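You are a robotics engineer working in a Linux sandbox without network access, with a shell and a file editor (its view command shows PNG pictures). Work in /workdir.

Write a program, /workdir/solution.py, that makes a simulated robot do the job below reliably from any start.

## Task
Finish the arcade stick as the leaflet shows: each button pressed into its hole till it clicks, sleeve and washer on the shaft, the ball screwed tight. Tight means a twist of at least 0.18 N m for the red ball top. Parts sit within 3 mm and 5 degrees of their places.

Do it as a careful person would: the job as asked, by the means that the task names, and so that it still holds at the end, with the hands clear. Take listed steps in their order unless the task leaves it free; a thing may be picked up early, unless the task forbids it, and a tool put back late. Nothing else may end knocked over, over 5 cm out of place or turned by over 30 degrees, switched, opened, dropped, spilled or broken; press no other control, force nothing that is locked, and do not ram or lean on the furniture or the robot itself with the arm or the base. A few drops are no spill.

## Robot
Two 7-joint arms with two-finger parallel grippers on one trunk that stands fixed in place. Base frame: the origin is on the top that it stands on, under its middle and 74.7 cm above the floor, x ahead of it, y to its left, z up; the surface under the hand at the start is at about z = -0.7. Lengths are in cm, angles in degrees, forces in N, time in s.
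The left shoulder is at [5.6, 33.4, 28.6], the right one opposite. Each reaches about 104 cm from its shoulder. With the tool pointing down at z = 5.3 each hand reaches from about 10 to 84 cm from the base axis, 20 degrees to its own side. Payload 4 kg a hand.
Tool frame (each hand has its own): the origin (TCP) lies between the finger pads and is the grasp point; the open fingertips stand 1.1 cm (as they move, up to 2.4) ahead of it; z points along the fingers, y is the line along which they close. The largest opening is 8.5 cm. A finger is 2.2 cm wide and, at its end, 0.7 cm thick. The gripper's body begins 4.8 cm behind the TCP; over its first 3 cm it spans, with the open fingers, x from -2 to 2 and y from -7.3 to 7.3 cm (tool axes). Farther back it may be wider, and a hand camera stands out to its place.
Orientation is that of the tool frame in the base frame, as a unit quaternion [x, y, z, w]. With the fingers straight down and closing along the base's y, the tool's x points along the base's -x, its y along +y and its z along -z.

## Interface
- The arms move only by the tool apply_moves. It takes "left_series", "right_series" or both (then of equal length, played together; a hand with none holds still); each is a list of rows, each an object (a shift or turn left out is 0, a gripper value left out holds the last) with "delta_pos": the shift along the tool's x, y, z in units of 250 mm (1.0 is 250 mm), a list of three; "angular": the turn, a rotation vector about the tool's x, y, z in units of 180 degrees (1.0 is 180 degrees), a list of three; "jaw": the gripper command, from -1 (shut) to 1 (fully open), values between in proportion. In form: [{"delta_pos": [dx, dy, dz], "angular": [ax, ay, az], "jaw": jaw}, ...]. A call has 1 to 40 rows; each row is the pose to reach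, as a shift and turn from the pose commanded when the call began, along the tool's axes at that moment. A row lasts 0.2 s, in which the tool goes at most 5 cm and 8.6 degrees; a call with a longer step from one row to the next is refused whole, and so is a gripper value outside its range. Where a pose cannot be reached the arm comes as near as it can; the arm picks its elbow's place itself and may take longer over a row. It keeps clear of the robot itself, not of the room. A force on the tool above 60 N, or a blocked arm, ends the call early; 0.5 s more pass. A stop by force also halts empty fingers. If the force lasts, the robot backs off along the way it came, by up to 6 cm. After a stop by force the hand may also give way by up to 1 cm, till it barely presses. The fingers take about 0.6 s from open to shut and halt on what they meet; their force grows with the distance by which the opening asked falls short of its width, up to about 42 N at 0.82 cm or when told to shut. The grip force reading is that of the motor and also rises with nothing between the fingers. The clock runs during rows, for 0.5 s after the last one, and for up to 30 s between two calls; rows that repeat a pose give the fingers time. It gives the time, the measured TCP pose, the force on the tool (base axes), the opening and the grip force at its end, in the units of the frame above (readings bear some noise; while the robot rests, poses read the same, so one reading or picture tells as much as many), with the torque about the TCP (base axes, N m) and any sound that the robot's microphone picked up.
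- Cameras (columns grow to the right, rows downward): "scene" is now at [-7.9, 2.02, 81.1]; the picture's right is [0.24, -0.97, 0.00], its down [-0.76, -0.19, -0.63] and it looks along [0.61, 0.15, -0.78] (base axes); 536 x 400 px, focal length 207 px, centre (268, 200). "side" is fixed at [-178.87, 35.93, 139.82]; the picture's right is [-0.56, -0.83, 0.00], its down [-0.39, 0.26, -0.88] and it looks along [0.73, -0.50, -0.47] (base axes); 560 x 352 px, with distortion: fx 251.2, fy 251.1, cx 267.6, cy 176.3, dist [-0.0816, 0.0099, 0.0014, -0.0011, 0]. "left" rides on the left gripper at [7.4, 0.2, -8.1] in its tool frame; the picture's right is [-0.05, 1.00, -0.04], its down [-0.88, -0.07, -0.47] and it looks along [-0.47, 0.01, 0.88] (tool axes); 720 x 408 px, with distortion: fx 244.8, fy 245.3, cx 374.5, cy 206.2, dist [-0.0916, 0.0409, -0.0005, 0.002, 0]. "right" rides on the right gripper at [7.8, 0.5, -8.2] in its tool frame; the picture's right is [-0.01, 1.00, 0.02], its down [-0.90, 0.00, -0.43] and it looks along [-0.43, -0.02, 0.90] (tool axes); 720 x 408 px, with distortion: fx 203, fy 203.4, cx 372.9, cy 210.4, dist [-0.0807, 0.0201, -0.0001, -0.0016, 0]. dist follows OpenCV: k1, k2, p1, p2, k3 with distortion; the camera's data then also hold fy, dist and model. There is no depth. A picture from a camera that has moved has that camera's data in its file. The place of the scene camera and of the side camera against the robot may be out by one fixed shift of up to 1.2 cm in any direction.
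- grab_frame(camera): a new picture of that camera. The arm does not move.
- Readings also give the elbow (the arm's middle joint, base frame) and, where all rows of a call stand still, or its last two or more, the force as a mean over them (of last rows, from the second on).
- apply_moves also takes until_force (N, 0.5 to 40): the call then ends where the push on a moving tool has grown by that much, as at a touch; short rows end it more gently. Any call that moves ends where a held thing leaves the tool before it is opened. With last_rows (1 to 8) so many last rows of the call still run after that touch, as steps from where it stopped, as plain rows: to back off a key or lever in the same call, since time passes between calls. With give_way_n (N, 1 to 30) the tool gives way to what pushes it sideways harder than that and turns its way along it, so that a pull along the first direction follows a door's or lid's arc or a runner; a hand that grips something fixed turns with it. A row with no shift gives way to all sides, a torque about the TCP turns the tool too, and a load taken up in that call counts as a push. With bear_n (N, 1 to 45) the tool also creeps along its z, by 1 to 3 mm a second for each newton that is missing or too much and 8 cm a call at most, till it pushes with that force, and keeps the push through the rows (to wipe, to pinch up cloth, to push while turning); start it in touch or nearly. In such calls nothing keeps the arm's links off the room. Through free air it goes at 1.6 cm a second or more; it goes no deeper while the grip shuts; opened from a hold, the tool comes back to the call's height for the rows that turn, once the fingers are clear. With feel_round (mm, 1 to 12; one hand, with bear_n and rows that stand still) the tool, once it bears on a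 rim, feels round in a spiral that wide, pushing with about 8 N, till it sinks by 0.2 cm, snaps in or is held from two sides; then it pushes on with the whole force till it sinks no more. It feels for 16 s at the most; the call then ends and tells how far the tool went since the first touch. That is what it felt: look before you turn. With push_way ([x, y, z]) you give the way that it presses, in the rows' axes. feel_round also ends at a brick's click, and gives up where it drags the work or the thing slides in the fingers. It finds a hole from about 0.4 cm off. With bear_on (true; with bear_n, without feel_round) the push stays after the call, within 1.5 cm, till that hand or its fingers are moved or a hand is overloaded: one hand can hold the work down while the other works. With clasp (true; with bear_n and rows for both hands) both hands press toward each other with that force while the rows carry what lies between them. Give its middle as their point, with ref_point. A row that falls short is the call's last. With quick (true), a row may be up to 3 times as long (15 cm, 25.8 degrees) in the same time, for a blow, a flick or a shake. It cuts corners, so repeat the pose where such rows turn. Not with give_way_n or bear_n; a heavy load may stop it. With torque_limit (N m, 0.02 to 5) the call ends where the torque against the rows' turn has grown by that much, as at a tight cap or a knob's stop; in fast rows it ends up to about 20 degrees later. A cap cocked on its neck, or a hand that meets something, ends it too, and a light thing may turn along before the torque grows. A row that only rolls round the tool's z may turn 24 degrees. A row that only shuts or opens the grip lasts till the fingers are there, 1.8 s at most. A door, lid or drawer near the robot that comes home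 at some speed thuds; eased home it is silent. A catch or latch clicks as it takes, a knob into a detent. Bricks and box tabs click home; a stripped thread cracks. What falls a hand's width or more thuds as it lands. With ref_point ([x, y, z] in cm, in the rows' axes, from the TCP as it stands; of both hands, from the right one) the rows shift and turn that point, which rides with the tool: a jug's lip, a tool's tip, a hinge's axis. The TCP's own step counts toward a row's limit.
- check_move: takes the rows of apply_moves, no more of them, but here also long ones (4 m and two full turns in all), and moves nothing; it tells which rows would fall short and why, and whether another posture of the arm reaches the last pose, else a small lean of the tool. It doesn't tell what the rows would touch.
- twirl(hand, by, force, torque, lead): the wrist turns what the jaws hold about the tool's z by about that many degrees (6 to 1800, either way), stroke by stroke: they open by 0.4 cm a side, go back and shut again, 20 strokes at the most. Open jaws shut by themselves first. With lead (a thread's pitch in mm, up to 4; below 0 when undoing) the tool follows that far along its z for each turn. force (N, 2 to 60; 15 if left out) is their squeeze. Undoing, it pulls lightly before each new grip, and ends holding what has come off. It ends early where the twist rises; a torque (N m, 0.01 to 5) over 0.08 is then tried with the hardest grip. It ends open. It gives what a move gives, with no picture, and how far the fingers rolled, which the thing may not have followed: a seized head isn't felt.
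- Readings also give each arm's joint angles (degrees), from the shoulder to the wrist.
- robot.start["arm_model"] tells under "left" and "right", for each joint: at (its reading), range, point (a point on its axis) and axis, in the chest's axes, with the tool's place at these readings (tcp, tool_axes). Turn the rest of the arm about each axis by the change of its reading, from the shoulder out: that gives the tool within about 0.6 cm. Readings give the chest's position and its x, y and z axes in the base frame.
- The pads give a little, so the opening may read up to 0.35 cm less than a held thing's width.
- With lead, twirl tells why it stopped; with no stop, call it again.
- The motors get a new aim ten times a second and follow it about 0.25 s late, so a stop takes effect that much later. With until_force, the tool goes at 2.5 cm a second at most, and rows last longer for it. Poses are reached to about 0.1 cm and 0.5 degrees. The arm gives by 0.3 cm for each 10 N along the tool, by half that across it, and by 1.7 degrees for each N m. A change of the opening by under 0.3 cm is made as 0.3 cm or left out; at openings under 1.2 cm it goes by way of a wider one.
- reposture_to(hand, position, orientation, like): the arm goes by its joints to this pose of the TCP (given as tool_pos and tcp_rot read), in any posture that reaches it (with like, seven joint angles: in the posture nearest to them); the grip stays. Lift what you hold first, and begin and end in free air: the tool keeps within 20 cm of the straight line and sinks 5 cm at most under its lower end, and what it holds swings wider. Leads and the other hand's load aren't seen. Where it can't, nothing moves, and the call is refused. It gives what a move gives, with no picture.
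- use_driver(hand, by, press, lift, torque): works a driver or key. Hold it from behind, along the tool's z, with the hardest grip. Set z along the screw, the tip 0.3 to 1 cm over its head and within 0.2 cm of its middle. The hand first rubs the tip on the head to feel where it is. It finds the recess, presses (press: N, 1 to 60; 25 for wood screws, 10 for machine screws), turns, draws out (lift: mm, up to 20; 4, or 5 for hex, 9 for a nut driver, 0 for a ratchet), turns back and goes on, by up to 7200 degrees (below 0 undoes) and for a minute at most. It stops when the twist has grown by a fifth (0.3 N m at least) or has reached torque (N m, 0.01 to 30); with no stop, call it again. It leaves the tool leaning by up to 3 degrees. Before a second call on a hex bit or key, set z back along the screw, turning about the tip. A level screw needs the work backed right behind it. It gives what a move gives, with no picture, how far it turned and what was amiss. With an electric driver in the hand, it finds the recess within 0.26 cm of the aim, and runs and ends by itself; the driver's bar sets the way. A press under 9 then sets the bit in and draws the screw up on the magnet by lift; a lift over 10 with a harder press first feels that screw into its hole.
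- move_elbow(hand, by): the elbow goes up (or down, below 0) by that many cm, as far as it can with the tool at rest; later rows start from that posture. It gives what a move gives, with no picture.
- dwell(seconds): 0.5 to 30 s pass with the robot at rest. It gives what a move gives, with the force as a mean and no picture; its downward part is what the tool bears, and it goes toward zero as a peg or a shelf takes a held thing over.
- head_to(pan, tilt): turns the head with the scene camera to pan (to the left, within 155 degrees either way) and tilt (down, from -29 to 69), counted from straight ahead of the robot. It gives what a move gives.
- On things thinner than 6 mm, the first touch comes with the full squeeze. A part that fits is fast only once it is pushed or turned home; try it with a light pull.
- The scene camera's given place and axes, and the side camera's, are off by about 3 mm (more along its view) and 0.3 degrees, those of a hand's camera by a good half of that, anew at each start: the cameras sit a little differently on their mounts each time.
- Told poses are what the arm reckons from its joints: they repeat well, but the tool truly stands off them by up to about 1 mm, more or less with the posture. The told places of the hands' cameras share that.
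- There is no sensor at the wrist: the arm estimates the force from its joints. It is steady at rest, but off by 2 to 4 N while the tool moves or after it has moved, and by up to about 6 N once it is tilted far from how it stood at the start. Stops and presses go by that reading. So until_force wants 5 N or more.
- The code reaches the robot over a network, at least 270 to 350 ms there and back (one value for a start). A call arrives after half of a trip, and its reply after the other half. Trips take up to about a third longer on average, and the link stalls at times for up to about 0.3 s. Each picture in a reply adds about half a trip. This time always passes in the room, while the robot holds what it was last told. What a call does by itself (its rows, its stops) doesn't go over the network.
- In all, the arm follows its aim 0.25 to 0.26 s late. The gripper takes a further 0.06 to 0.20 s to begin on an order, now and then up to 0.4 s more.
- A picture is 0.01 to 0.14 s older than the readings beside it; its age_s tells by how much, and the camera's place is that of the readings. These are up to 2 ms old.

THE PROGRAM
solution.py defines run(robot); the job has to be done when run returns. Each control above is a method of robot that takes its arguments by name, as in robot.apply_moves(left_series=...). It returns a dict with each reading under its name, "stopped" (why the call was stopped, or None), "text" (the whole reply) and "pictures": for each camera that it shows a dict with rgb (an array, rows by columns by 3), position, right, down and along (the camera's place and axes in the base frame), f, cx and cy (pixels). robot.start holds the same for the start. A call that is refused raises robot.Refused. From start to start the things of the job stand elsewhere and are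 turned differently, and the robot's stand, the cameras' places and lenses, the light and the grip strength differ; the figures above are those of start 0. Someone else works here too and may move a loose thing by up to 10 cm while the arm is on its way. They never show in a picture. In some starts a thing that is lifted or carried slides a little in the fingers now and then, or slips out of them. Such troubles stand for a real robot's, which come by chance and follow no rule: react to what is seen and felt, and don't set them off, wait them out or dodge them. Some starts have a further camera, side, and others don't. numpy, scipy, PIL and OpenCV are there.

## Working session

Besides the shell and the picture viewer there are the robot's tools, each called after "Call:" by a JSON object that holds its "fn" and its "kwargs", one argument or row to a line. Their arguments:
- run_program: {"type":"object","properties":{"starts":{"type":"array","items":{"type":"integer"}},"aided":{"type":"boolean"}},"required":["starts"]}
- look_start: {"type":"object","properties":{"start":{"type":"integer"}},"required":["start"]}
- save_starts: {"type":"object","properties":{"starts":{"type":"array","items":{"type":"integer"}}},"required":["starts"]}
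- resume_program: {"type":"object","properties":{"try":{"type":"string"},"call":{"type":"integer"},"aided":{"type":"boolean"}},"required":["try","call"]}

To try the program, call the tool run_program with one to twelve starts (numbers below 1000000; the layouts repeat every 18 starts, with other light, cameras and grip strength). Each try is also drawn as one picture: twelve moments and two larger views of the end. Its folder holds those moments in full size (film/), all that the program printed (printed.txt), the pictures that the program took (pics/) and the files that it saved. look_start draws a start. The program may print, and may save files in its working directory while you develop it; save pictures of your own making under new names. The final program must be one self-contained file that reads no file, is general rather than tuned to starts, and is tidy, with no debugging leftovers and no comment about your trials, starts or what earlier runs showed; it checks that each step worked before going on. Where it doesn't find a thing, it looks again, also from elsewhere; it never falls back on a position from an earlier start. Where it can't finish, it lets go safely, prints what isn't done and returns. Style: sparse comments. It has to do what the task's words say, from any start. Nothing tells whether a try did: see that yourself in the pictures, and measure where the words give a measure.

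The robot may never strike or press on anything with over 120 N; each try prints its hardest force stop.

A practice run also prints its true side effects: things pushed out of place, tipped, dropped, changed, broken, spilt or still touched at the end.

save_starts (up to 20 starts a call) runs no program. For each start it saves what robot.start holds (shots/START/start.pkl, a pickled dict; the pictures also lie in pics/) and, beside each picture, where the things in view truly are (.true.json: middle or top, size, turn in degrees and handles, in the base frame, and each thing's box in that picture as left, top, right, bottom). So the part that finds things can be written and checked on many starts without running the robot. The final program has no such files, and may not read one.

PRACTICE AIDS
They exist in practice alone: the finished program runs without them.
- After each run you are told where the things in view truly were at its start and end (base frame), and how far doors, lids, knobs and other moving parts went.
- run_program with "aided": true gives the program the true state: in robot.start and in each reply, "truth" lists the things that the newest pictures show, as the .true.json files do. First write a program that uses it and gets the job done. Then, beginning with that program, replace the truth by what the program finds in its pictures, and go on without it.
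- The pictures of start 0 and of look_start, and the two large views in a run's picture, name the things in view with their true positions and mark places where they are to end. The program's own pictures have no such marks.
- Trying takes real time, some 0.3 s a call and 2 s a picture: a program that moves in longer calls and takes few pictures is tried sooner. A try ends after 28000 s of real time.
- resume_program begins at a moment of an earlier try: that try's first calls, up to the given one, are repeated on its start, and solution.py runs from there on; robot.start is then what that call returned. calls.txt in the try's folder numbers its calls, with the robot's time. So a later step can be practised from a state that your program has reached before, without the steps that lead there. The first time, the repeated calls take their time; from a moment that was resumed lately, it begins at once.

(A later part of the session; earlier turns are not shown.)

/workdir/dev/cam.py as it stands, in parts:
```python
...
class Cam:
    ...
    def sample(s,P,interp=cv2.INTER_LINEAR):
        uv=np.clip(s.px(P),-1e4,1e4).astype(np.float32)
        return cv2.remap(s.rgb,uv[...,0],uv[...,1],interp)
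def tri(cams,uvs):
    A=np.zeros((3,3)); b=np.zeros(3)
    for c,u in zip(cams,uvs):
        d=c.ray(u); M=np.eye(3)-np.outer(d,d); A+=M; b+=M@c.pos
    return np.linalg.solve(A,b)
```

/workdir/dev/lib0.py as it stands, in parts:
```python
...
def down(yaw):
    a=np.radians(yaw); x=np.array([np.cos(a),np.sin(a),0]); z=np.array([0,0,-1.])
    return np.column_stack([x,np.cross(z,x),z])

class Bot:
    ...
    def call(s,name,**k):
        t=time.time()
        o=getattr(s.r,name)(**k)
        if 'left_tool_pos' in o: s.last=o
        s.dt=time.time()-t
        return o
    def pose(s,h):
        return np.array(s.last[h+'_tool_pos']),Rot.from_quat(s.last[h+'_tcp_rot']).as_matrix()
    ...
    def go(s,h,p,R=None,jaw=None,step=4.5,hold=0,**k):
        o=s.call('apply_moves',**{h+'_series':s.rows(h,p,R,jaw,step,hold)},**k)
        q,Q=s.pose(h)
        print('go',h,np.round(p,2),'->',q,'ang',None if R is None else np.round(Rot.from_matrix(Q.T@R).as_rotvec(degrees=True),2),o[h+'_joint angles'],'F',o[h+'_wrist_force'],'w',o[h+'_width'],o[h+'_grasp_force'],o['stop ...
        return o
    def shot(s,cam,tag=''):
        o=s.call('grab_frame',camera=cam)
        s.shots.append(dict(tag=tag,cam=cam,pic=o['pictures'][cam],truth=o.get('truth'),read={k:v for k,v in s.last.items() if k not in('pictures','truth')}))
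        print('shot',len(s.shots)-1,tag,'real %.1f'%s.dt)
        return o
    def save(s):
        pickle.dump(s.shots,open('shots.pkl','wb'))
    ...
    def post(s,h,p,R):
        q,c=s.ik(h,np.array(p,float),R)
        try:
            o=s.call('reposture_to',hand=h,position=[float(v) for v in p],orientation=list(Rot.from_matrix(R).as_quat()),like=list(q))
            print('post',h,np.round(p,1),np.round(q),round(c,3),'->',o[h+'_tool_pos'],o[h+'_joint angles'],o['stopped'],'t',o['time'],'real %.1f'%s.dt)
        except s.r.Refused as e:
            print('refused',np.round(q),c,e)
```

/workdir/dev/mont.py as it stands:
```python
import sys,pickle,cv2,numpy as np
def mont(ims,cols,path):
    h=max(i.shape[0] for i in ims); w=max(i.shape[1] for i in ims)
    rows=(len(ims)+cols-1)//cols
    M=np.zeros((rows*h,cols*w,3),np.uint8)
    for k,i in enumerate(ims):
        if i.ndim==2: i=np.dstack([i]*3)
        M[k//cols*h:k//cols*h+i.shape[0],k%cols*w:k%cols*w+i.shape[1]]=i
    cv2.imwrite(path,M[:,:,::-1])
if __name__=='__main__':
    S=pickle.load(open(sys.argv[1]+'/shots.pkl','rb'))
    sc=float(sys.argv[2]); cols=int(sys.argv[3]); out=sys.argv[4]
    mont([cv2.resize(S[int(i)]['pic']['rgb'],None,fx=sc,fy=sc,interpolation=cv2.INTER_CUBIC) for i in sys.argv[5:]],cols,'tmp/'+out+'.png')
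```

View /workdir/tmp/a.png

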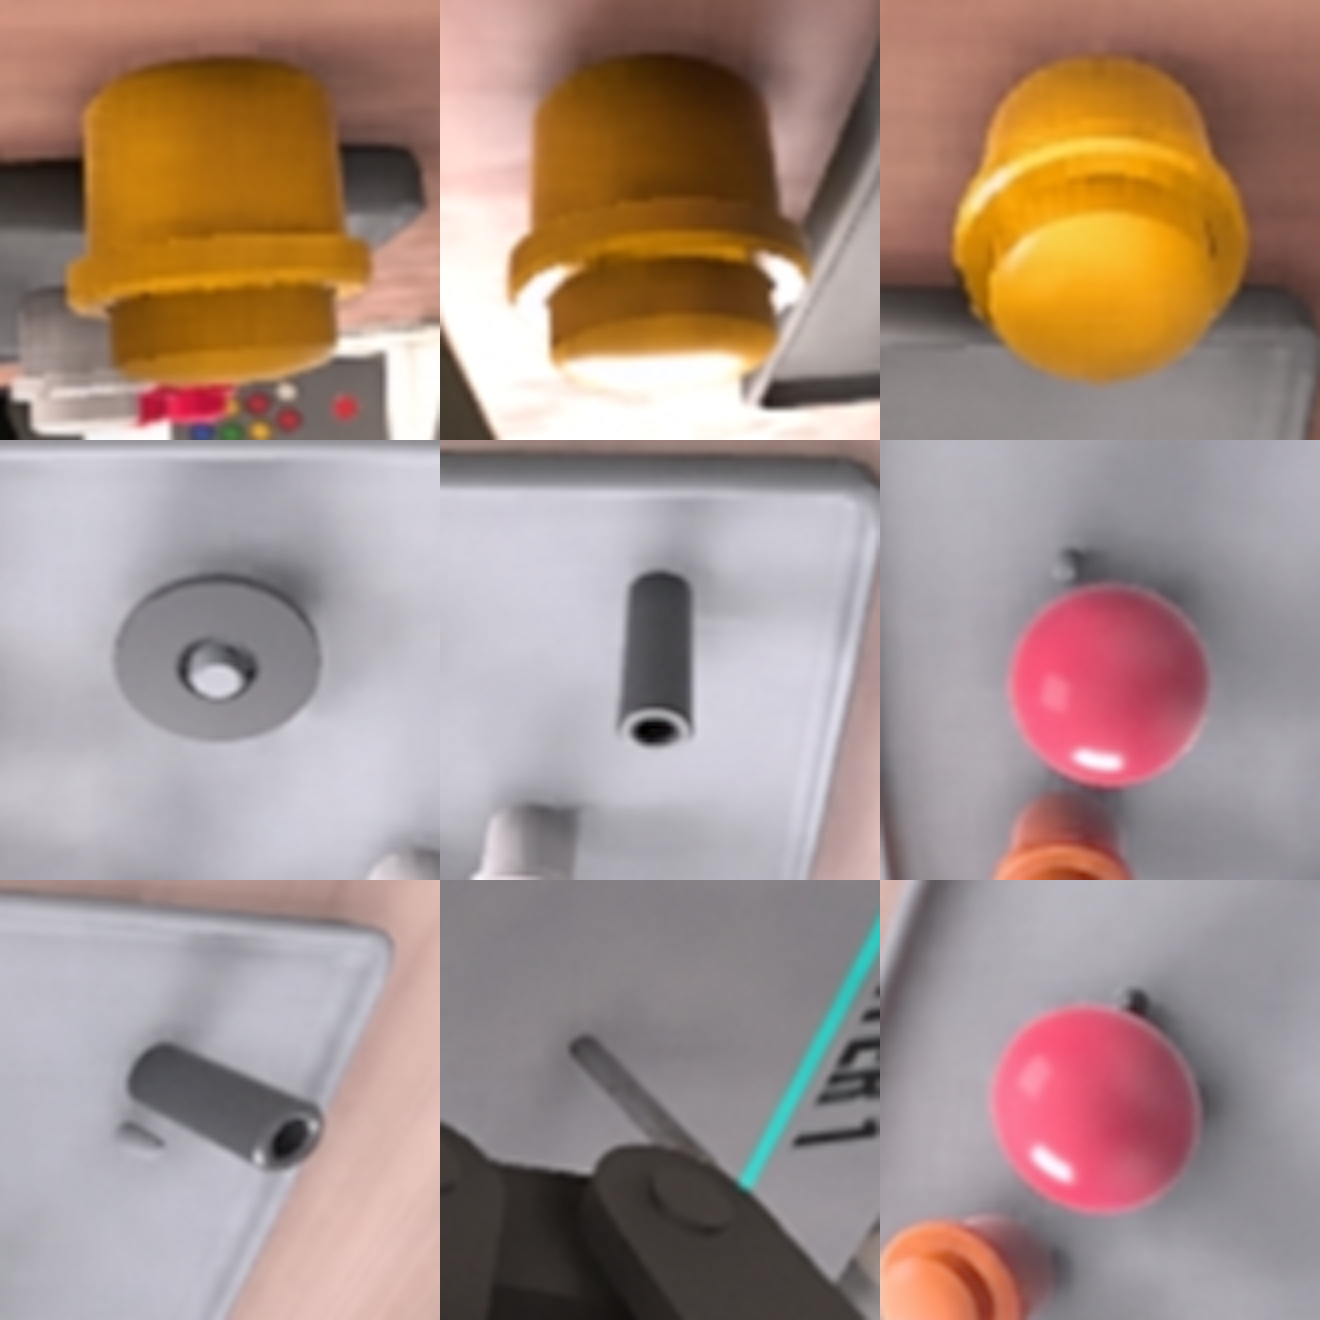

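View /workdir/tmp/b.png

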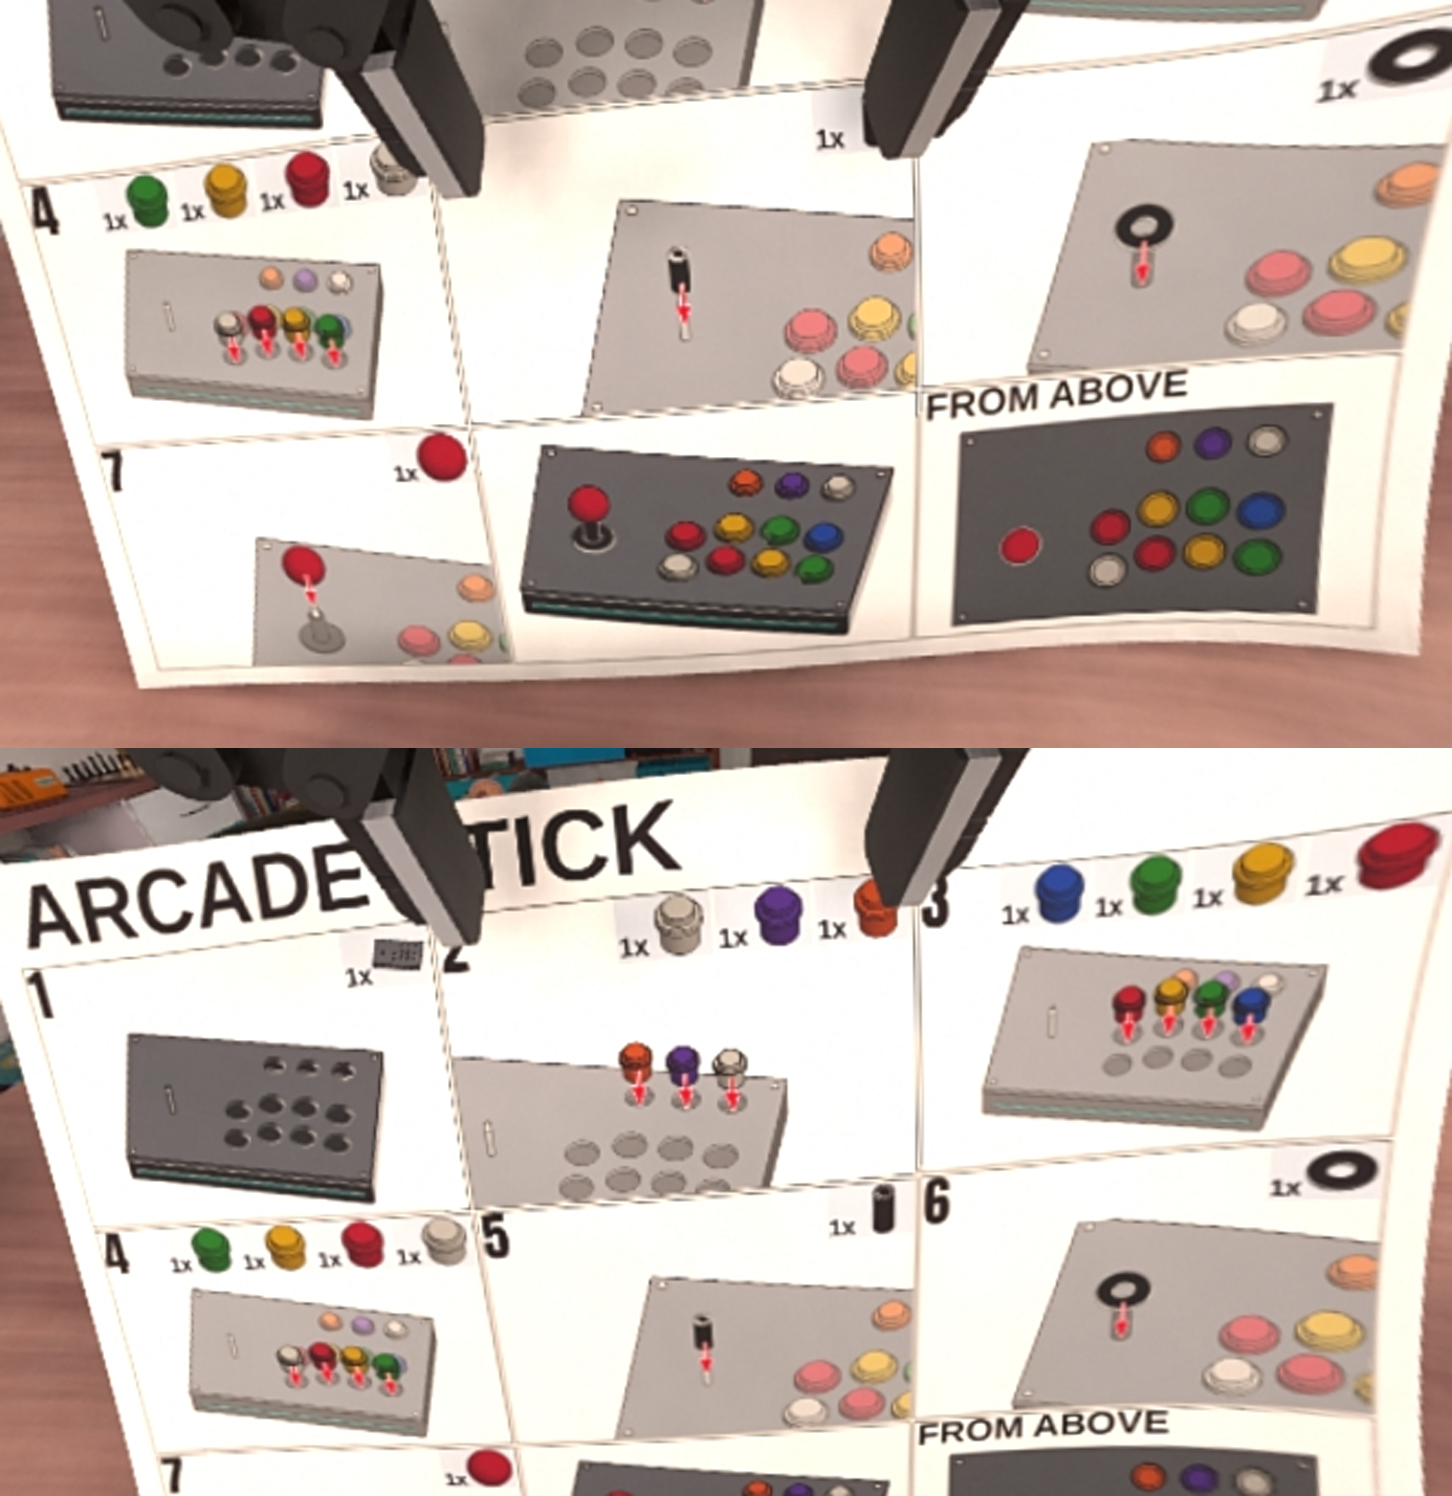

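```bash
cd /workdir; cat > tmp/z.py <<'E'
import sys; sys.path.insert(0,'dev')
from cam import *; from mont import mont; import pickle
np.set_printoptions(precision=3,suppress=True)
S=pickle.load(open('runs/004_start4/shots.pkl','rb'))
C=[Cam(s['pic']) for s in S]
a=np.radians(-123); R=np.array([[np.cos(a),-np.sin(a),0],[np.sin(a),np.cos(a),0],[0,0,1]]); o=np.array([54.5,-7.9,0])
P=tri([C[7],C[8],C[9]],[(289.5,182),(276.5,206),(595,230)]); print(P,(P-o)@R)
P=tri([C[7],C[8],C[9]],[(341,178),(342,200),(639,226)]); print(P,(P-o)@R)
z=P[2]
X,Y=np.meshgrid(np.arange(-16,16,.05),np.arange(10,-10,-.05))
G=np.stack([X,Y,np.full_like(X,z)],-1)@R.T+o
ims=[C[i].sample(G,cv2.INTER_CUBIC) for i in (7,8,9,14,10,15)]
mont(ims,2,'tmp/a.png')
E
python3 tmp/z.py
```

```text
[51.03  -3.917  4.063] [-1.451 -5.079  4.063]
[54.613 -6.207  4.113] [-1.482 -0.827  4.113]
```

View /workdir/tmp/a.png

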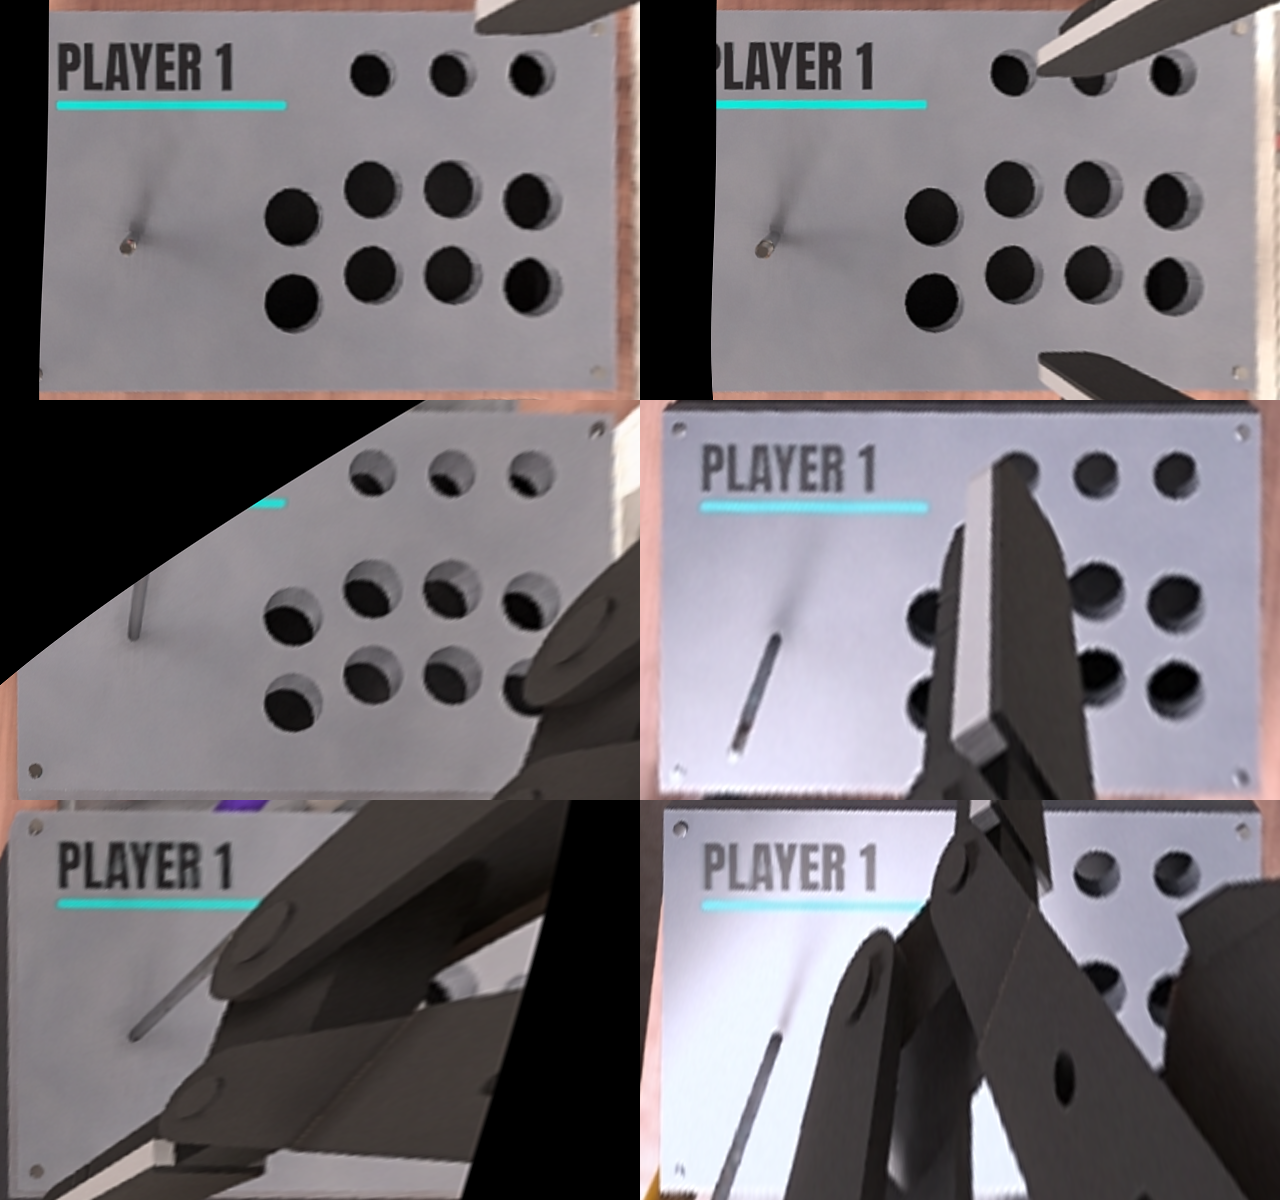

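```bash
cd /workdir; cat > tmp/z.py <<'E'
import sys; sys.path.insert(0,'dev')
from cam import *; from mont import mont; import pickle
np.set_printoptions(precision=3,suppress=True)
S=pickle.load(open('runs/004_start4/shots.pkl','rb'))
C=[Cam(s['pic']) for s in S]
def side(i,p,g=1):
    c=C[i]; p=np.array(p,float); d=p-c.pos; d[2]=0; d/=np.linalg.norm(d); t=np.cross(d,[0,0,1])
    X,Z=np.meshgrid(np.arange(-2.4,2.4,.01),np.arange(4.2,-.6,-.01))
    im=c.sample(p+X[...,None]*t+Z[...,None]*np.array([0,0,1]),cv2.INTER_CUBIC)
    im=(255*(im/255.)**g).astype(np.uint8)
    for x in np.arange(-2,2.1,.5): im[::4,int(round((x+2.4)*100))]=(0,255,255)
    for z in np.arange(0,4.1,.5): im[int(round((4.2-z)*100)),::4]=(0,255,255)
    return im
a=np.radians(-123); R=np.array([[np.cos(a),-np.sin(a),0],[np.sin(a),np.cos(a),0],[0,0,1]]); o=np.array([54.5,-7.9,4.1])
sh=o+R@[-9.3,-1.8,0]
mont([side(12,[48.6,17.7,-.3]),side(13,[48.6,17.7,-.3]),side(11,[48.6,17.7,-.3]),side(17,[65.4,-24.3,.2]),side(19,[67.3,-17.9,.2]),side(17,[70.7,-31.6,.2],.6),side(19,[74.1,-24.3,.2],.6),side(15,sh),side(10,sh)],3,'tmp/a.png')
E
python3 tmp/z.py
cat dev/lib0.py > solution.py; cat >> solution.py <<'E'

def run(robot):
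    b=Bot(robot)
    a=np.radians(-123); RC=np.array([[np.cos(a),-np.sin(a),0],[np.sin(a),np.cos(a),0],[0,0,1]]); oc=np.array([54.5,-7.9,4.1])
    def extra(o):
        base=set(robot.start)
        print('    ',{k:v for k,v in o.items() if k not in base})
    b.post('right',[55,-45,36],down(-20))
    b.post('left',[48,15,25],down(0))
    h='left'; R=down(0)
    p=oc+RC@[-5,-6,5]
    for i in range(4): b.go(h,p,R)
    o=b.call('dwell',seconds=1); print(o[h+'_tool_pos'],o[h+'_tcp_rot'])
    for i in range(3): b.go(h,p+[.05,0,0],R)
    b.go(h,p,R,jaw=-1)
    o=b.go(h,p-[0,0,4],R,step=.2,until_force=6); print(o['text'])
    o=b.call('dwell',seconds=1); print(o[h+'_tool_pos'],o[h+'_wrist_force'])
    for i in range(4):
        o=b.call('apply_moves',left_series=[dict(delta_pos=[0,0,.1/25])]); print(o[h+'_tool_pos'],o[h+'_wrist_force'])
    b.go(h,p+[0,0,8],R,jaw=.2)
    c=np.array([48.6,17.7,-.3])
    b.go(h,c+[0,0,16],R)
    b.go(h,c+[0,0,7],R); b.shot(h)
    b.go(h,c+[0,0,3.9],R); b.go(h,c+[0,0,3.9],R); b.shot(h)
    o=b.call('apply_moves',left_series=[dict(jaw=-1)]); print(o['text']); b.shot(h)
    b.go(h,c+[0,0,12],R); b.shot(h)
    hole=oc+RC@[6.8,-3.7,0]
    b.go(h,hole+[0,0,7],R); b.go(h,hole+[0,0,7],R); o=b.shot(h); print([t for t in o['truth'] if 'yellow' in t['name']])
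    b.go(h,hole+[0,0,4.4],R); b.go(h,hole+[0,0,4.4],R); b.shot(h)
    o=b.go(h,hole+[0,0,2.7],R,step=.2,until_force=6); extra(o); o=b.shot(h); print([t for t in o['truth'] if 'yellow' in t['name']])
    if b.pose(h)[0][2]>hole[2]+3.5:
        o=b.call('apply_moves',left_series=[{}]*3,bear_n=8,feel_round=3); print(o['text'])
    o=b.call('apply_moves',left_series=[dict(jaw=0)]); extra(o);o=b.shot(h); print([t for t in o['truth'] if 'yellow' in t['name']])
    b.go(h,hole+[0,0,6.5],R); b.shot(h)
    b.go(h,hole+[0,0,6.5],R,jaw=-1)
    o=b.go(h,hole+[0,0,3],R,step=.2,until_force=6); extra(o)
    for i in range(22):
        o=b.call('apply_moves',left_series=[dict(delta_pos=[0,0,.1/25])]); print(o[h+'_tool_pos'],o[h+'_wrist_force']); extra(o)
        if o[h+'_wrist_force'][2]>45: break
    print(o['text'])
    b.go(h,hole+[0,0,8],R,jaw=1); o=b.shot(h); print([t for t in o['truth'] if 'yellow' in t['name']])
    b.go(h,hole+[0,0,18],R)
    b.save()
E
```

```text
(no output)
```

View /workdir/tmp/a.png

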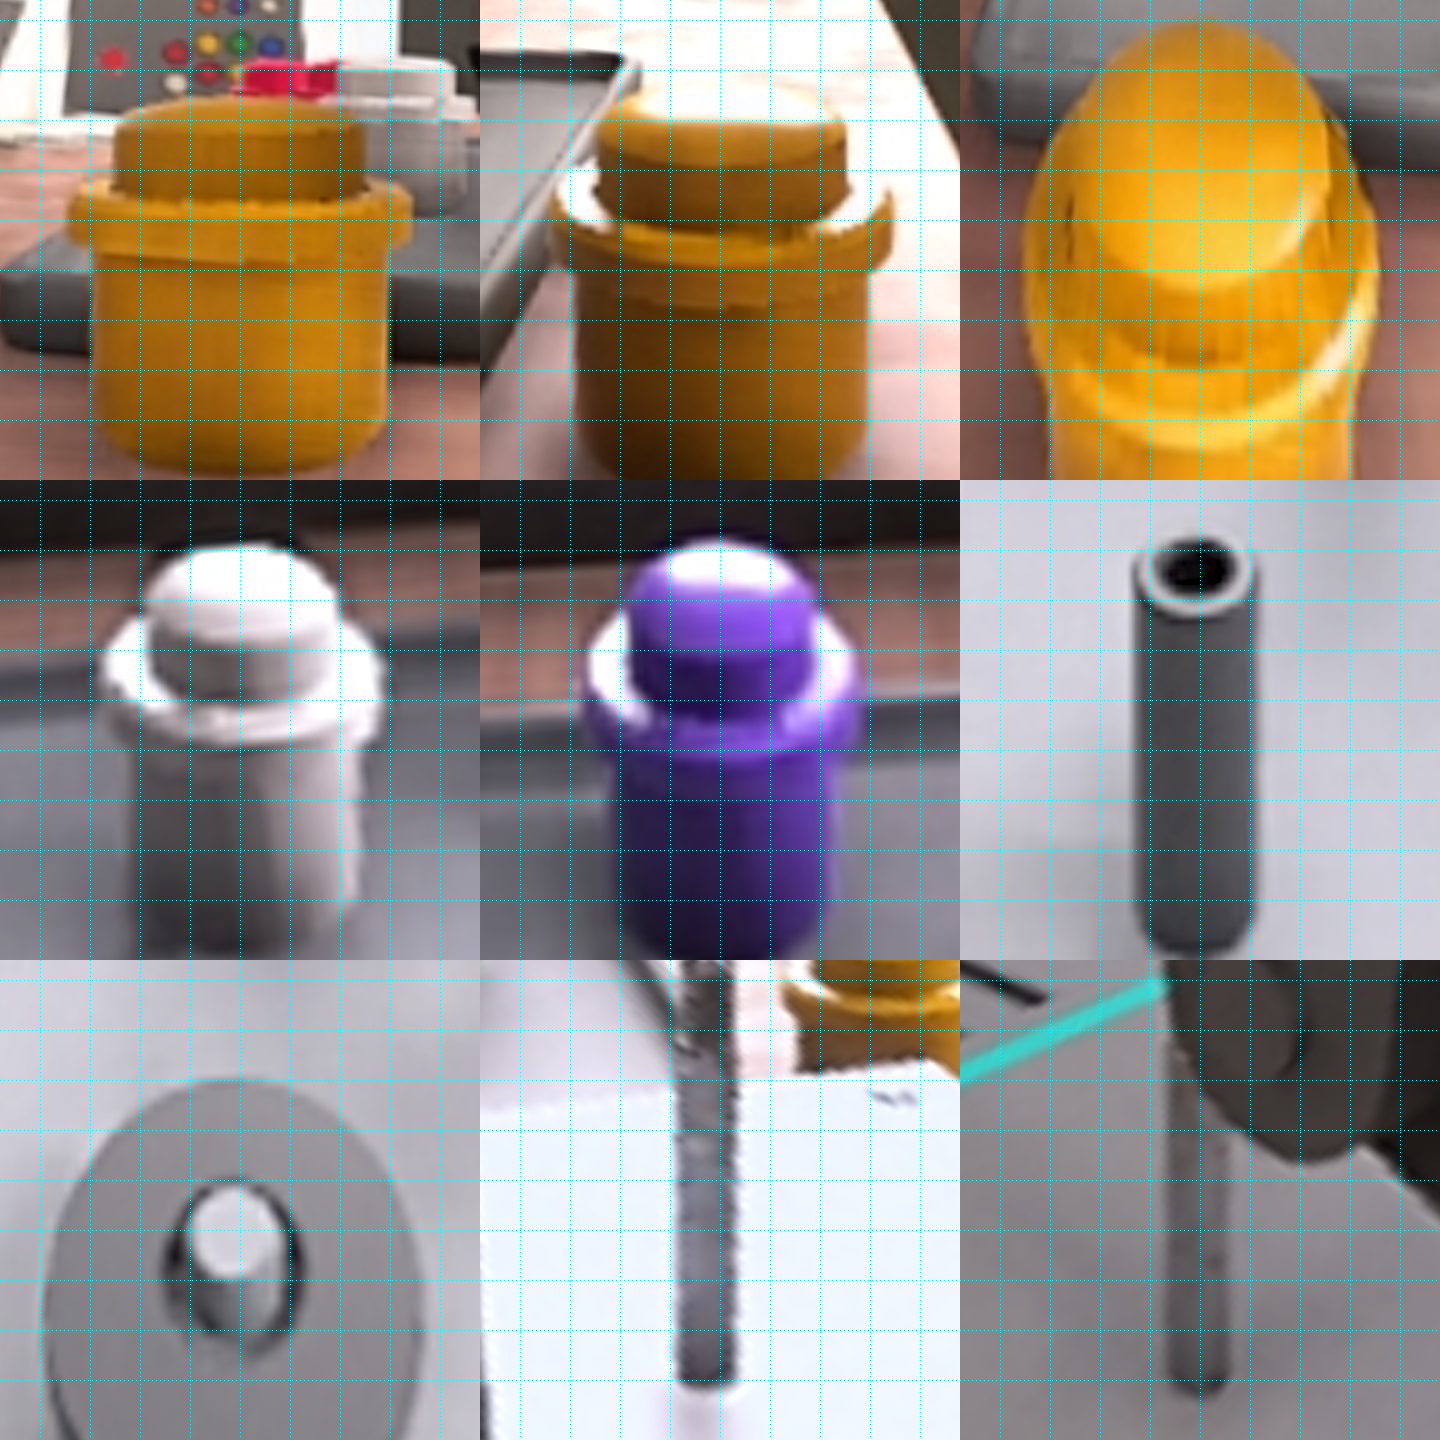

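Call:
{"fn": "run_program", "kwargs": {
  "starts": [4],
  "aided": true
}}

```text
start 4: the program ran to its end; ended at 100 s after 67 calls; force stops 0; side effects: none; picture: runs/005_start4/film.png
truly, at the start (base frame, cm): arcade stick case middle [54.5, -7.9, 4.1], turned -123.0 degrees; shaft sleeve middle [70.7, -31.6, 1.9], turned 163.0 degrees; dust washer middle [74.1, -24.3, 1.1], turned -57.0 degrees; large red button middle [31.2, -4.4, 1.8], turned -77.0 degrees; large yellow button middle [27.6, 8.8, 1.8], turned 146.0 degrees; large green button middle [34.2, 13.2, 1.8], turned -101.0 degrees; large blue button middle [25.2, 3.1, 1.8], turned 166.0 degrees; large white button middle [37.9, 8.6, 1.8], turned 66.0 degrees; large red button middle [33.6, 2.1, 1.8], turned 156.0 degrees; large yellow button middle [48.6, 17.7, 1.3], turned 173.0 degrees; large green button middle [37.8, 18.0, 1.8], turned 119.0 degrees; small orange button middle [73.0, -14.4, 1.8], turned 33.0 degrees; small purple button middle [67.3, -17.9, 1.8], turned 80.0 degrees; small white button middle [65.4, -24.3, 1.8], turned -69.0 degrees; red ball top middle [76.2, -17.5, 1.8], turned 2.0 degrees; arcade stick leaflet middle [33.8, -30.9, 12.9], turned 147.0 degrees
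truly, at the end (base frame, cm): arcade stick case middle [54.5, -7.9, 4.1], turned -123.0 degrees; shaft sleeve middle [70.7, -31.6, 1.9], turned 163.0 degrees; dust washer middle [74.1, -24.3, 1.1], turned -57.0 degrees; large red button middle [31.2, -4.4, 1.8], turned -77.0 degrees; large yellow button middle [27.6, 8.8, 1.8], turned 146.0 degrees; large green button middle [34.2, 13.2, 1.8], turned -101.0 degrees; large blue button middle [25.2, 3.1, 1.8], turned 166.0 degrees; large white button middle [37.9, 8.6, 1.8], turned 66.0 degrees; large red button middle [33.6, 2.1, 1.8], turned 156.0 degrees; large yellow button middle [47.7, -11.6, 3.9], turned 170.0 degrees; large green button middle [37.8, 18.0, 1.8], turned 119.0 degrees; small orange button middle [73.0, -14.4, 1.8], turned 33.0 degrees; small purple button middle [67.3, -17.9, 1.8], turned 80.0 degrees; small white button middle [65.4, -24.3, 1.8], turned -69.0 degrees; red ball top middle [76.2, -17.5, 1.8], turned 2.0 degrees; arcade stick leaflet middle [33.8, -30.9, 12.9], turned 147.0 degrees
 turn about the tool's z of": [250.0, -160.0]}
[47.76, -11.68, 7.85] [-5.3, 4.5, 19.8]
     {"left joints allow a turn about the tool's z of": [250.0, -160.0]}
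[47.77, -11.65, 7.87] [-5.7, 4.8, 21.2]
     {"left joints allow a turn about the tool's z of": [250.0, -160.0]}
[47.77, -11.66, 7.87] [-5.0, 5.1, 22.2]
     {"left joints allow a turn about the tool's z of": [250.0, -160.0]}
[47.78, -11.67, 7.87] [-5.3, 5.4, 23.8]
     {"left joints allow a turn about the tool's z of": [250.0, -160.0]}
[47.78, -11.67, 7.87] [-5.6, 5.8, 25.3]
     {"left joints allow a turn about the tool's z of": [250.0, -160.0]}
[47.79, -11.68, 7.87] [-6.2, 6.5, 27.1]
     {"left joints allow a turn about the tool's z of": [250.0, -160.0]}
[47.79, -11.69, 7.87] [-6.4, 7.1, 28.5]
     {"left joints allow a turn about the tool's z of": [250.0, -160.0]}
[47.8, -11.7, 7.87] [-6.9, 7.2, 29.7]
     {"left joints allow a turn about the tool's z of": [250.0, -160.0]}
[47.8, -11.7, 7.87] [-7.4, 8.1, 31.5]
     {"left joints allow a turn about the tool's z of": [250.0, -160.0]}
time: 96.1
left_tool_pos: [47.8, -11.7, 7.87]
left_tcp_rot: [1.0, -0.001, 0.001, 0.002]
left_wrist_force: [-7.4, 8.1, 31.5]
left_torque: [0.25, 0.18, -0.05]
left_width: 0.0
left_grasp_force: 33.7
left_joint angles: [47.2, 52.9, 0.9, 66.0, -0.9, 60.9, -46.1]
left_elbow: [29.19, 8.8, 53.98]
right_tool_pos: [54.98, -45.04, 36.07]
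right_tcp_rot: [0.985, -0.173, 0.002, -0.002]
right_wrist_force: [1.2, 1.9, -2.7]
right_torque: [-0.33, 0.15, -0.09]
right_width: 8.5
right_grasp_force: 0.1
right_joint angles: [-14.4, 26.8, -0.7, 61.7, 0.1, 91.3, -6.1]
right_elbow: [24.2, -38.19, 66.21]
left joints allow a turn about the tool's z of: [250.0, -160.0]
chest position: [-0.0, -0.01, 28.58]
chest axes: [[1.0, 0.0, 0.0005], [0.0, 1.0, -0.0001], [-0.0005, 0.0001, 1.0]]
head pan, tilt: [-0.2, 60.8]
go left [ 47.69 -11.59  12.1 ] -> [ 47.57 -11.5   10.06] ang [-0.34  0.11  0.34] [47.4, 51.3, 1.1, 64.9, -0.8, 64.1, -46.7] F [0.8, 0.6, -0.6] w 8.5 0.0 None t 97.7 real 1.9 []
shot 9  real 0.8
[{'name': 'large yellow button', 'centre': [27.6, 8.8, 1.8], 'size': [3.4, 3.4, 3.3], 'yaw': 146.0, 'tilt': 0, 'foot_top_z': [0.2, 3.5]}, {'name': 'large yellow button', 'centre': [47.7, -11.6, 3.9], 'size': [3.4, 3.4, 3.3], 'yaw': 170.0, 'tilt': 0, 'foot_top_z': [2.2, 5.5]}]
go left [ 47.69 -11.59  22.1 ] -> [ 47.75 -11.59  22.04] ang [-0.23  0.   -0.23] [47.3, 45.7, 1.2, 53.5, -0.7, 81.0, -46.2] F [0.7, 0.4, -1.3] w 8.5 0.2 None t 99.6 real 1.2 []
```

```bash
cd /workdir; grep -v -e '^right' -e '^chest' -e '^head' -e 'elbow' -e '^     {"left joints allow a turn about the tool.s z of": \[[0-9., -]*\]}$' runs/005_start4/printed.txt | cut -c1-330 | head -95; python3 dev/mont.py runs/005_start4 1 2 a 1 2 4 5 6 7 8 9
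```

```text
post right [ 55 -45  36] [-14.  27.   0.  62.  -0.  92.  -6.] 0.0 -> [54.99, -45.06, 36.05] [-14.4, 26.7, -0.7, 61.7, 0.1, 91.3, -6.1] None t 8.6 real 6.5
post left [48 15 25] [ 23.  23.   0.  88.   0.  69. -23.] 0.0 -> [48.01, 15.0, 25.04] [23.0, 22.8, 0.1, 88.4, -0.2, 68.6, -22.6] None t 18.2 real 7.5
go left [52.19 -0.44  9.1 ] -> [52.2  -0.36  9.01] ang [-0.23  0.11  0.34] [35.8, 47.1, 0.1, 76.2, 0.1, 56.9, -36.1] F [0.6, 2.3, -1.3] w 8.5 0.0 None t 21.0 real 2.2 []
go left [52.19 -0.44  9.1 ] -> [52.21 -0.47  9.02] ang [-0.23  0.11 -0.23] [35.9, 47.2, 0.0, 76.0, 0.2, 57.0, -35.8] F [0.8, 1.7, -1.0] w 8.5 0.1 None t 22.8 real 1.3 []
go left [52.19 -0.44  9.1 ] -> [52.19 -0.39  9.12] ang [0.34 0.11 0.34] [35.5, 46.8, -0.2, 76.5, -0.2, 56.6, -35.9] F [0.1, 0.4, -1.6] w 8.5 0.1 None t 23.8 real 0.8 []
go left [52.19 -0.44  9.1 ] -> [52.21 -0.44  9.15] ang [-0.23  0.   -0.23] [35.9, 47.0, 0.0, 76.0, 0.2, 57.1, -35.8] F [0.7, 0.0, -1.7] w 8.5 0.1 None t 24.8 real 1.1 []
[52.2, -0.42, 9.15] [1.0, -0.002, -0.001, -0.002]
go left [52.24 -0.44  9.1 ] -> [52.17 -0.43  9.06] ang [ 0.34 -0.46 -0.23] [35.7, 46.6, -0.1, 77.1, 0.1, 55.7, -35.7] F [1.7, -0.1, -2.2] w 8.5 0.0 None t 27.7 real 0.7 []
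go left [52.24 -0.44  9.1 ] -> [52.28 -0.53  9.09] ang [-0.34  0.11  0.34] [35.9, 47.2, 0.1, 75.8, 0.1, 57.2, -36.2] F [0.0, -0.9, -2.3] w 8.5 0.0 None t 28.8 real 0.7 []
go left [52.24 -0.44  9.1 ] -> [52.24 -0.38  9.11] ang [ 0.34  0.11 -0.23] [35.4, 46.9, -0.3, 76.4, -0.1, 56.6, -35.4] F [1.3, -0.7, -1.4] w 8.5 0.0 None t 29.9 real 0.8 []
go left [52.19 -0.44  9.1 ] -> [52.19 -0.43  9.09] ang [-0.23  0.   -0.11] [35.8, 47.1, 0.0, 76.1, 0.2, 57.0, -35.8] F [1.2, 0.5, -1.0] w 0.0 35.2 None t 31.4 real 1.3 []
go left [52.19 -0.44  5.1 ] -> [52.23 -0.44  6.57] ang [-0.23  0.    0.34] [35.9, 49.1, 0.2, 77.2, 0.0, 53.9, -36.2] F [1.8, -0.2, 0.8] w 0.0 35.1 stopped in row 16 (left hand): the force on the tool changed by as much as was asked; the commanded pose now lies on the row's line, as far along as the tool got t 35.4 real 3.9 []
time: 35.4
left_tool_pos: [52.23, -0.44, 6.57]
left_tcp_rot: [1.0, 0.003, 0.0, -0.002]
left_wrist_force: [1.8, -0.2, 0.8]
left_torque: [-0.07, 0.36, 0.1]
left_width: 0.0
left_grasp_force: 35.1
left_joint angles: [35.9, 49.1, 0.2, 77.2, 0.0, 53.9, -36.2]
left joints allow a turn about the tool's z of: [250.0, -180.0]
stopped in row 16 (left hand): the force on the tool changed by as much as was asked; the commanded pose now lies on the row's line, as far along as the tool got
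[52.24, -0.45, 6.57] [2.0, -0.5, 0.3]
[52.21, -0.45, 6.57] [3.2, -0.3, 2.4]
[52.2, -0.45, 6.57] [1.5, 0.5, 4.3]
[52.2, -0.45, 6.57] [0.6, 1.0, 6.4]
[52.2, -0.45, 6.57] [0.5, 1.4, 8.4]
go left [52.19 -0.44 17.1 ] -> [52.14 -0.41 16.71] ang [ 0.34 -0.46 -0.11] [35.7, 41.4, -0.1, 72.0, 0.0, 66.1, -35.6] F [0.3, 1.2, -2.8] w 5.11 0.0 None t 42.8 real 1.4 []
go left [48.6 17.7 15.7] -> [48.65 17.7  15.8 ] ang [ 0.    0.34 -0.11] [19.4, 28.8, -0.1, 97.7, -0.1, 53.9, -19.3] F [1.3, -1.3, -0.9] w 5.11 0.1 None t 44.8 real 1.5 []
go left [48.6 17.7  6.7] -> [48.61 17.67  6.65] ang [-0.23  0.23 -0.11] [19.8, 37.5, 0.1, 103.4, 0.1, 39.4, -19.6] F [-0.1, 0.5, 0.0] w 5.11 0.2 None t 46.2 real 1.1 []
shot 0  real 0.9
go left [48.6 17.7  3.6] -> [48.55 17.73  3.64] ang [-0.23 -0.34  0.34] [20.0, 40.6, 0.4, 105.1, 0.0, 34.1, -20.2] F [0.8, 0.0, -0.9] w 5.11 0.0 None t 47.8 real 1.0 []
go left [48.6 17.7  3.6] -> [48.56 17.76  3.61] ang [ 0.34  0.23 -0.11] [19.1, 40.8, -0.4, 104.8, -0.2, 34.6, -19.0] F [1.2, -0.4, -1.3] w 5.11 0.0 None t 48.8 real 0.8 []
shot 1  real 0.8
time: 50.8
left_tool_pos: [48.64, 17.72, 3.61]
left_tcp_rot: [1.0, -0.001, -0.002, 0.003]
left_wrist_force: [1.1, 0.4, 0.1]
left_mean force: [1.1, -0.01, -0.36]
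left_torque: [-0.09, 0.22, 0.07]
left_width: 3.35
left_grasp_force: 44.0
left_joint angles: [19.0, 40.8, -0.4, 104.6, -0.2, 34.7, -19.0]
left joints allow a turn about the tool's z of: [250.0, -210.0]
shot 2  real 0.9
go left [48.6 17.7 11.7] -> [48.55 17.68 11.67] ang [-0.11 -0.23 -0.11] [19.7, 32.1, 0.0, 101.4, 0.2, 46.4, -19.8] F [0.3, -0.4, -1.6] w 3.35 43.7 None t 52.6 real 1.8 []
shot 3  real 1.0
go left [ 47.69 -11.59  11.1 ] -> [ 47.79 -11.51  11.17] ang [ 0.34 -0.11 -0.11] [47.0, 50.4, 0.8, 64.5, -0.8, 64.8, -46.0] F [0.7, 0.3, -0.4] w 3.35 43.9 None t 56.1 real 3.5 []
go left [ 47.69 -11.59  11.1 ] -> [ 47.69 -11.65  11.04] ang [-0.34  0.46 -0.11] [47.1, 51.1, 0.8, 63.4, -0.8, 66.0, -46.2] F [0.9, 0.4, -0.8] w 3.35 43.4 None t 57.9 real 1.9 []
shot 4  real 1.0
[{'name': 'large yellow button', 'centre': [27.6, 8.8, 1.8], 'size': [3.4, 3.4, 3.3], 'yaw': 146.0, 'tilt': 0, 'foot_top_z': [0.2, 3.5]}, {'name': 'large yellow button', 'centre': [47.6, -11.6, 8.8], 'size': [3.4, 3.4, 3.3], 'yaw': 173.0, 'tilt': 1, 'foot_top_z': [7.1, 10.5]}]
go left [ 47.69 -11.59   8.5 ] -> [ 47.64 -11.53   8.47] ang [-0.11 -0.23  0.46] [47.5, 52.2, 1.1, 66.1, -0.7, 61.6, -46.9] F [1.2, -0.7, -1.4] w 3.35 43.8 None t 59.5 real 1.6 []
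go left [ 47.69 -11.59   8.5 ] -> [ 47.72 -11.69   8.55] ang [-0.11 -0.34 -0.11] [47.5, 52.3, 1.0, 65.7, -0.6, 61.8, -46.5] F [0.2, -0.9, -1.7] w 3.35 44.3 None t 60.6 real 1.2 []
shot 5  real 0.9
go left [ 47.69 -11.59   6.8 ] -> [ 47.67 -11.58   6.79] ang [0.46 0.11 0.  ] [46.9, 53.4, 0.6, 67.0, -1.1, 59.3, -45.9] F [1.6, -0.9, 0.7] w 3.35 43.3 None t 63.7 real 3.2 []
shot 6  real 1.0
[{'name': 'large yellow button', 'centre': [27.6, 8.8, 1.8], 'size': [3.4, 3.4, 3.3], 'yaw': 146.0, 'tilt': 0, 'foot_top_z': [0.2, 3.5]}, {'name': 'large yellow button', 'centre': [47.6, -11.6, 4.5], 'size': [3.4, 3.4, 3.3], 'yaw': 173.0, 'tilt': 0, 'foot_top_z': [2.9, 6.2]}]
     {'left_mean force': [1.19, -0.6, 1.05], 'right_mean force': [1.12, 1.89, -2.62], "left joints allow a turn about the tool's z of": [250.0, -160.0]}
shot 7  real 0.7
[{'name': 'large yellow button', 'centre': [27.6, 8.8, 1.8], 'size': [3.4, 3.4, 3.3], 'yaw': 146.0, 'tilt': 0, 'foot_top_z': [0.2, 3.5]}, {'name': 'large yellow button', 'centre': [47.7, -11.6, 4.0], 'size': [3.4, 3.4, 3.3], 'yaw': 170.0, 'tilt': 0, 'foot_top_z': [2.3, 5.6]}]
go left [ 47.69 -11.59  10.6 ] -> [ 47.71 -11.55  10.65] ang [ 0.    0.11 -0.11] [47.1, 50.9, 0.9, 64.5, -0.8, 64.6, -46.2] F [0.6, -0.2, -1.1] w 4.29 0.1 None t 67.2 real 1.0 []
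shot 8  real 0.7
go left [ 47.69 -11.59  10.6 ] -> [ 47.7  -11.57  10.58] ang [ 0.    0.11 -0.11] [47.1, 51.0, 0.9, 64.5, -0.8, 64.6, -46.2] F [1.1, -0.6, -1.8] w 0.0 35.5 None t 69.2 real 1.2 []
go left [ 47.69 -11.59   7.1 ] -> [ 47.71 -11.6    8.02] ang [ 0.    0.11 -0.11] [47.2, 52.8, 0.9, 65.8, -0.9, 61.5, -46.2] F [0.1, -0.8, -0.7] w 0.0 33.7 stopped in row 15 (left hand): the force on the tool changed by as much as was asked; the commanded pose now lies on the row's line, as far along as the tool got t 73.1 real 3
     {"left joints allow a turn about the tool's z of": [250.0, -150.0], 'stopped in row 15 (left hand)': "the force on the tool changed by as much as was asked; the commanded pose now lies on the row's line, as far along as the tool got"}
[47.72, -11.61, 8.02] [0.1, -0.6, 0.9]
[47.73, -11.63, 8.02] [-0.2, -0.1, 2.6]
[47.74, -11.64, 8.01] [-0.9, 0.3, 4.1]
[47.74, -11.64, 8.01] [-1.5, 1.1, 5.9]
[47.74, -11.64, 8.01] [-2.0, 1.6, 7.5]
[47.73, -11.64, 8.0] [-2.5, 2.1, 9.1]
[47.73, -11.65, 8.0] [-2.9, 2.6, 10.5]
[47.73, -11.65, 8.0] [-3.4, 3.0, 11.9]
[47.73, -11.65, 7.99] [-3.6, 3.5, 13.6]
[47.71, -11.66, 7.97] [-4.3, 3.8, 14.8]
[47.72, -11.63, 7.86] [-4.5, 3.9, 15.4]
     {"left joints allow a turn about the tool's z of": [250.0, -150.0], 'heard': 'snap'}
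[47.73, -11.65, 7.86] [-4.6, 4.7, 17.1]
[47.75, -11.67, 7.85] [-5.3, 5.3, 18.3]
[47.76, -11.68, 7.85] [-5.3, 4.5, 19.8]
[47.77, -11.65, 7.87] [-5.7, 4.8, 21.2]
[47.77, -11.66, 7.87] [-5.0, 5.1, 22.2]
[47.78, -11.67, 7.87] [-5.3, 5.4, 23.8]
[47.78, -11.67, 7.87] [-5.6, 5.8, 25.3]
[47.79, -11.68, 7.87] [-6.2, 6.5, 27.1]
[47.79, -11.69, 7.87] [-6.4, 7.1, 28.5]
[47.8, -11.7, 7.87] [-6.9, 7.2, 29.7]
[47.8, -11.7, 7.87] [-7.4, 8.1, 31.5]
time: 96.1
left_tool_pos: [47.8, -11.7, 7.87]
left_tcp_rot: [1.0, -0.001, 0.001, 0.002]
left_wrist_force: [-7.4, 8.1, 31.5]
left_torque: [0.25, 0.18, -0.05]
left_width: 0.0
left_grasp_force: 33.7
```

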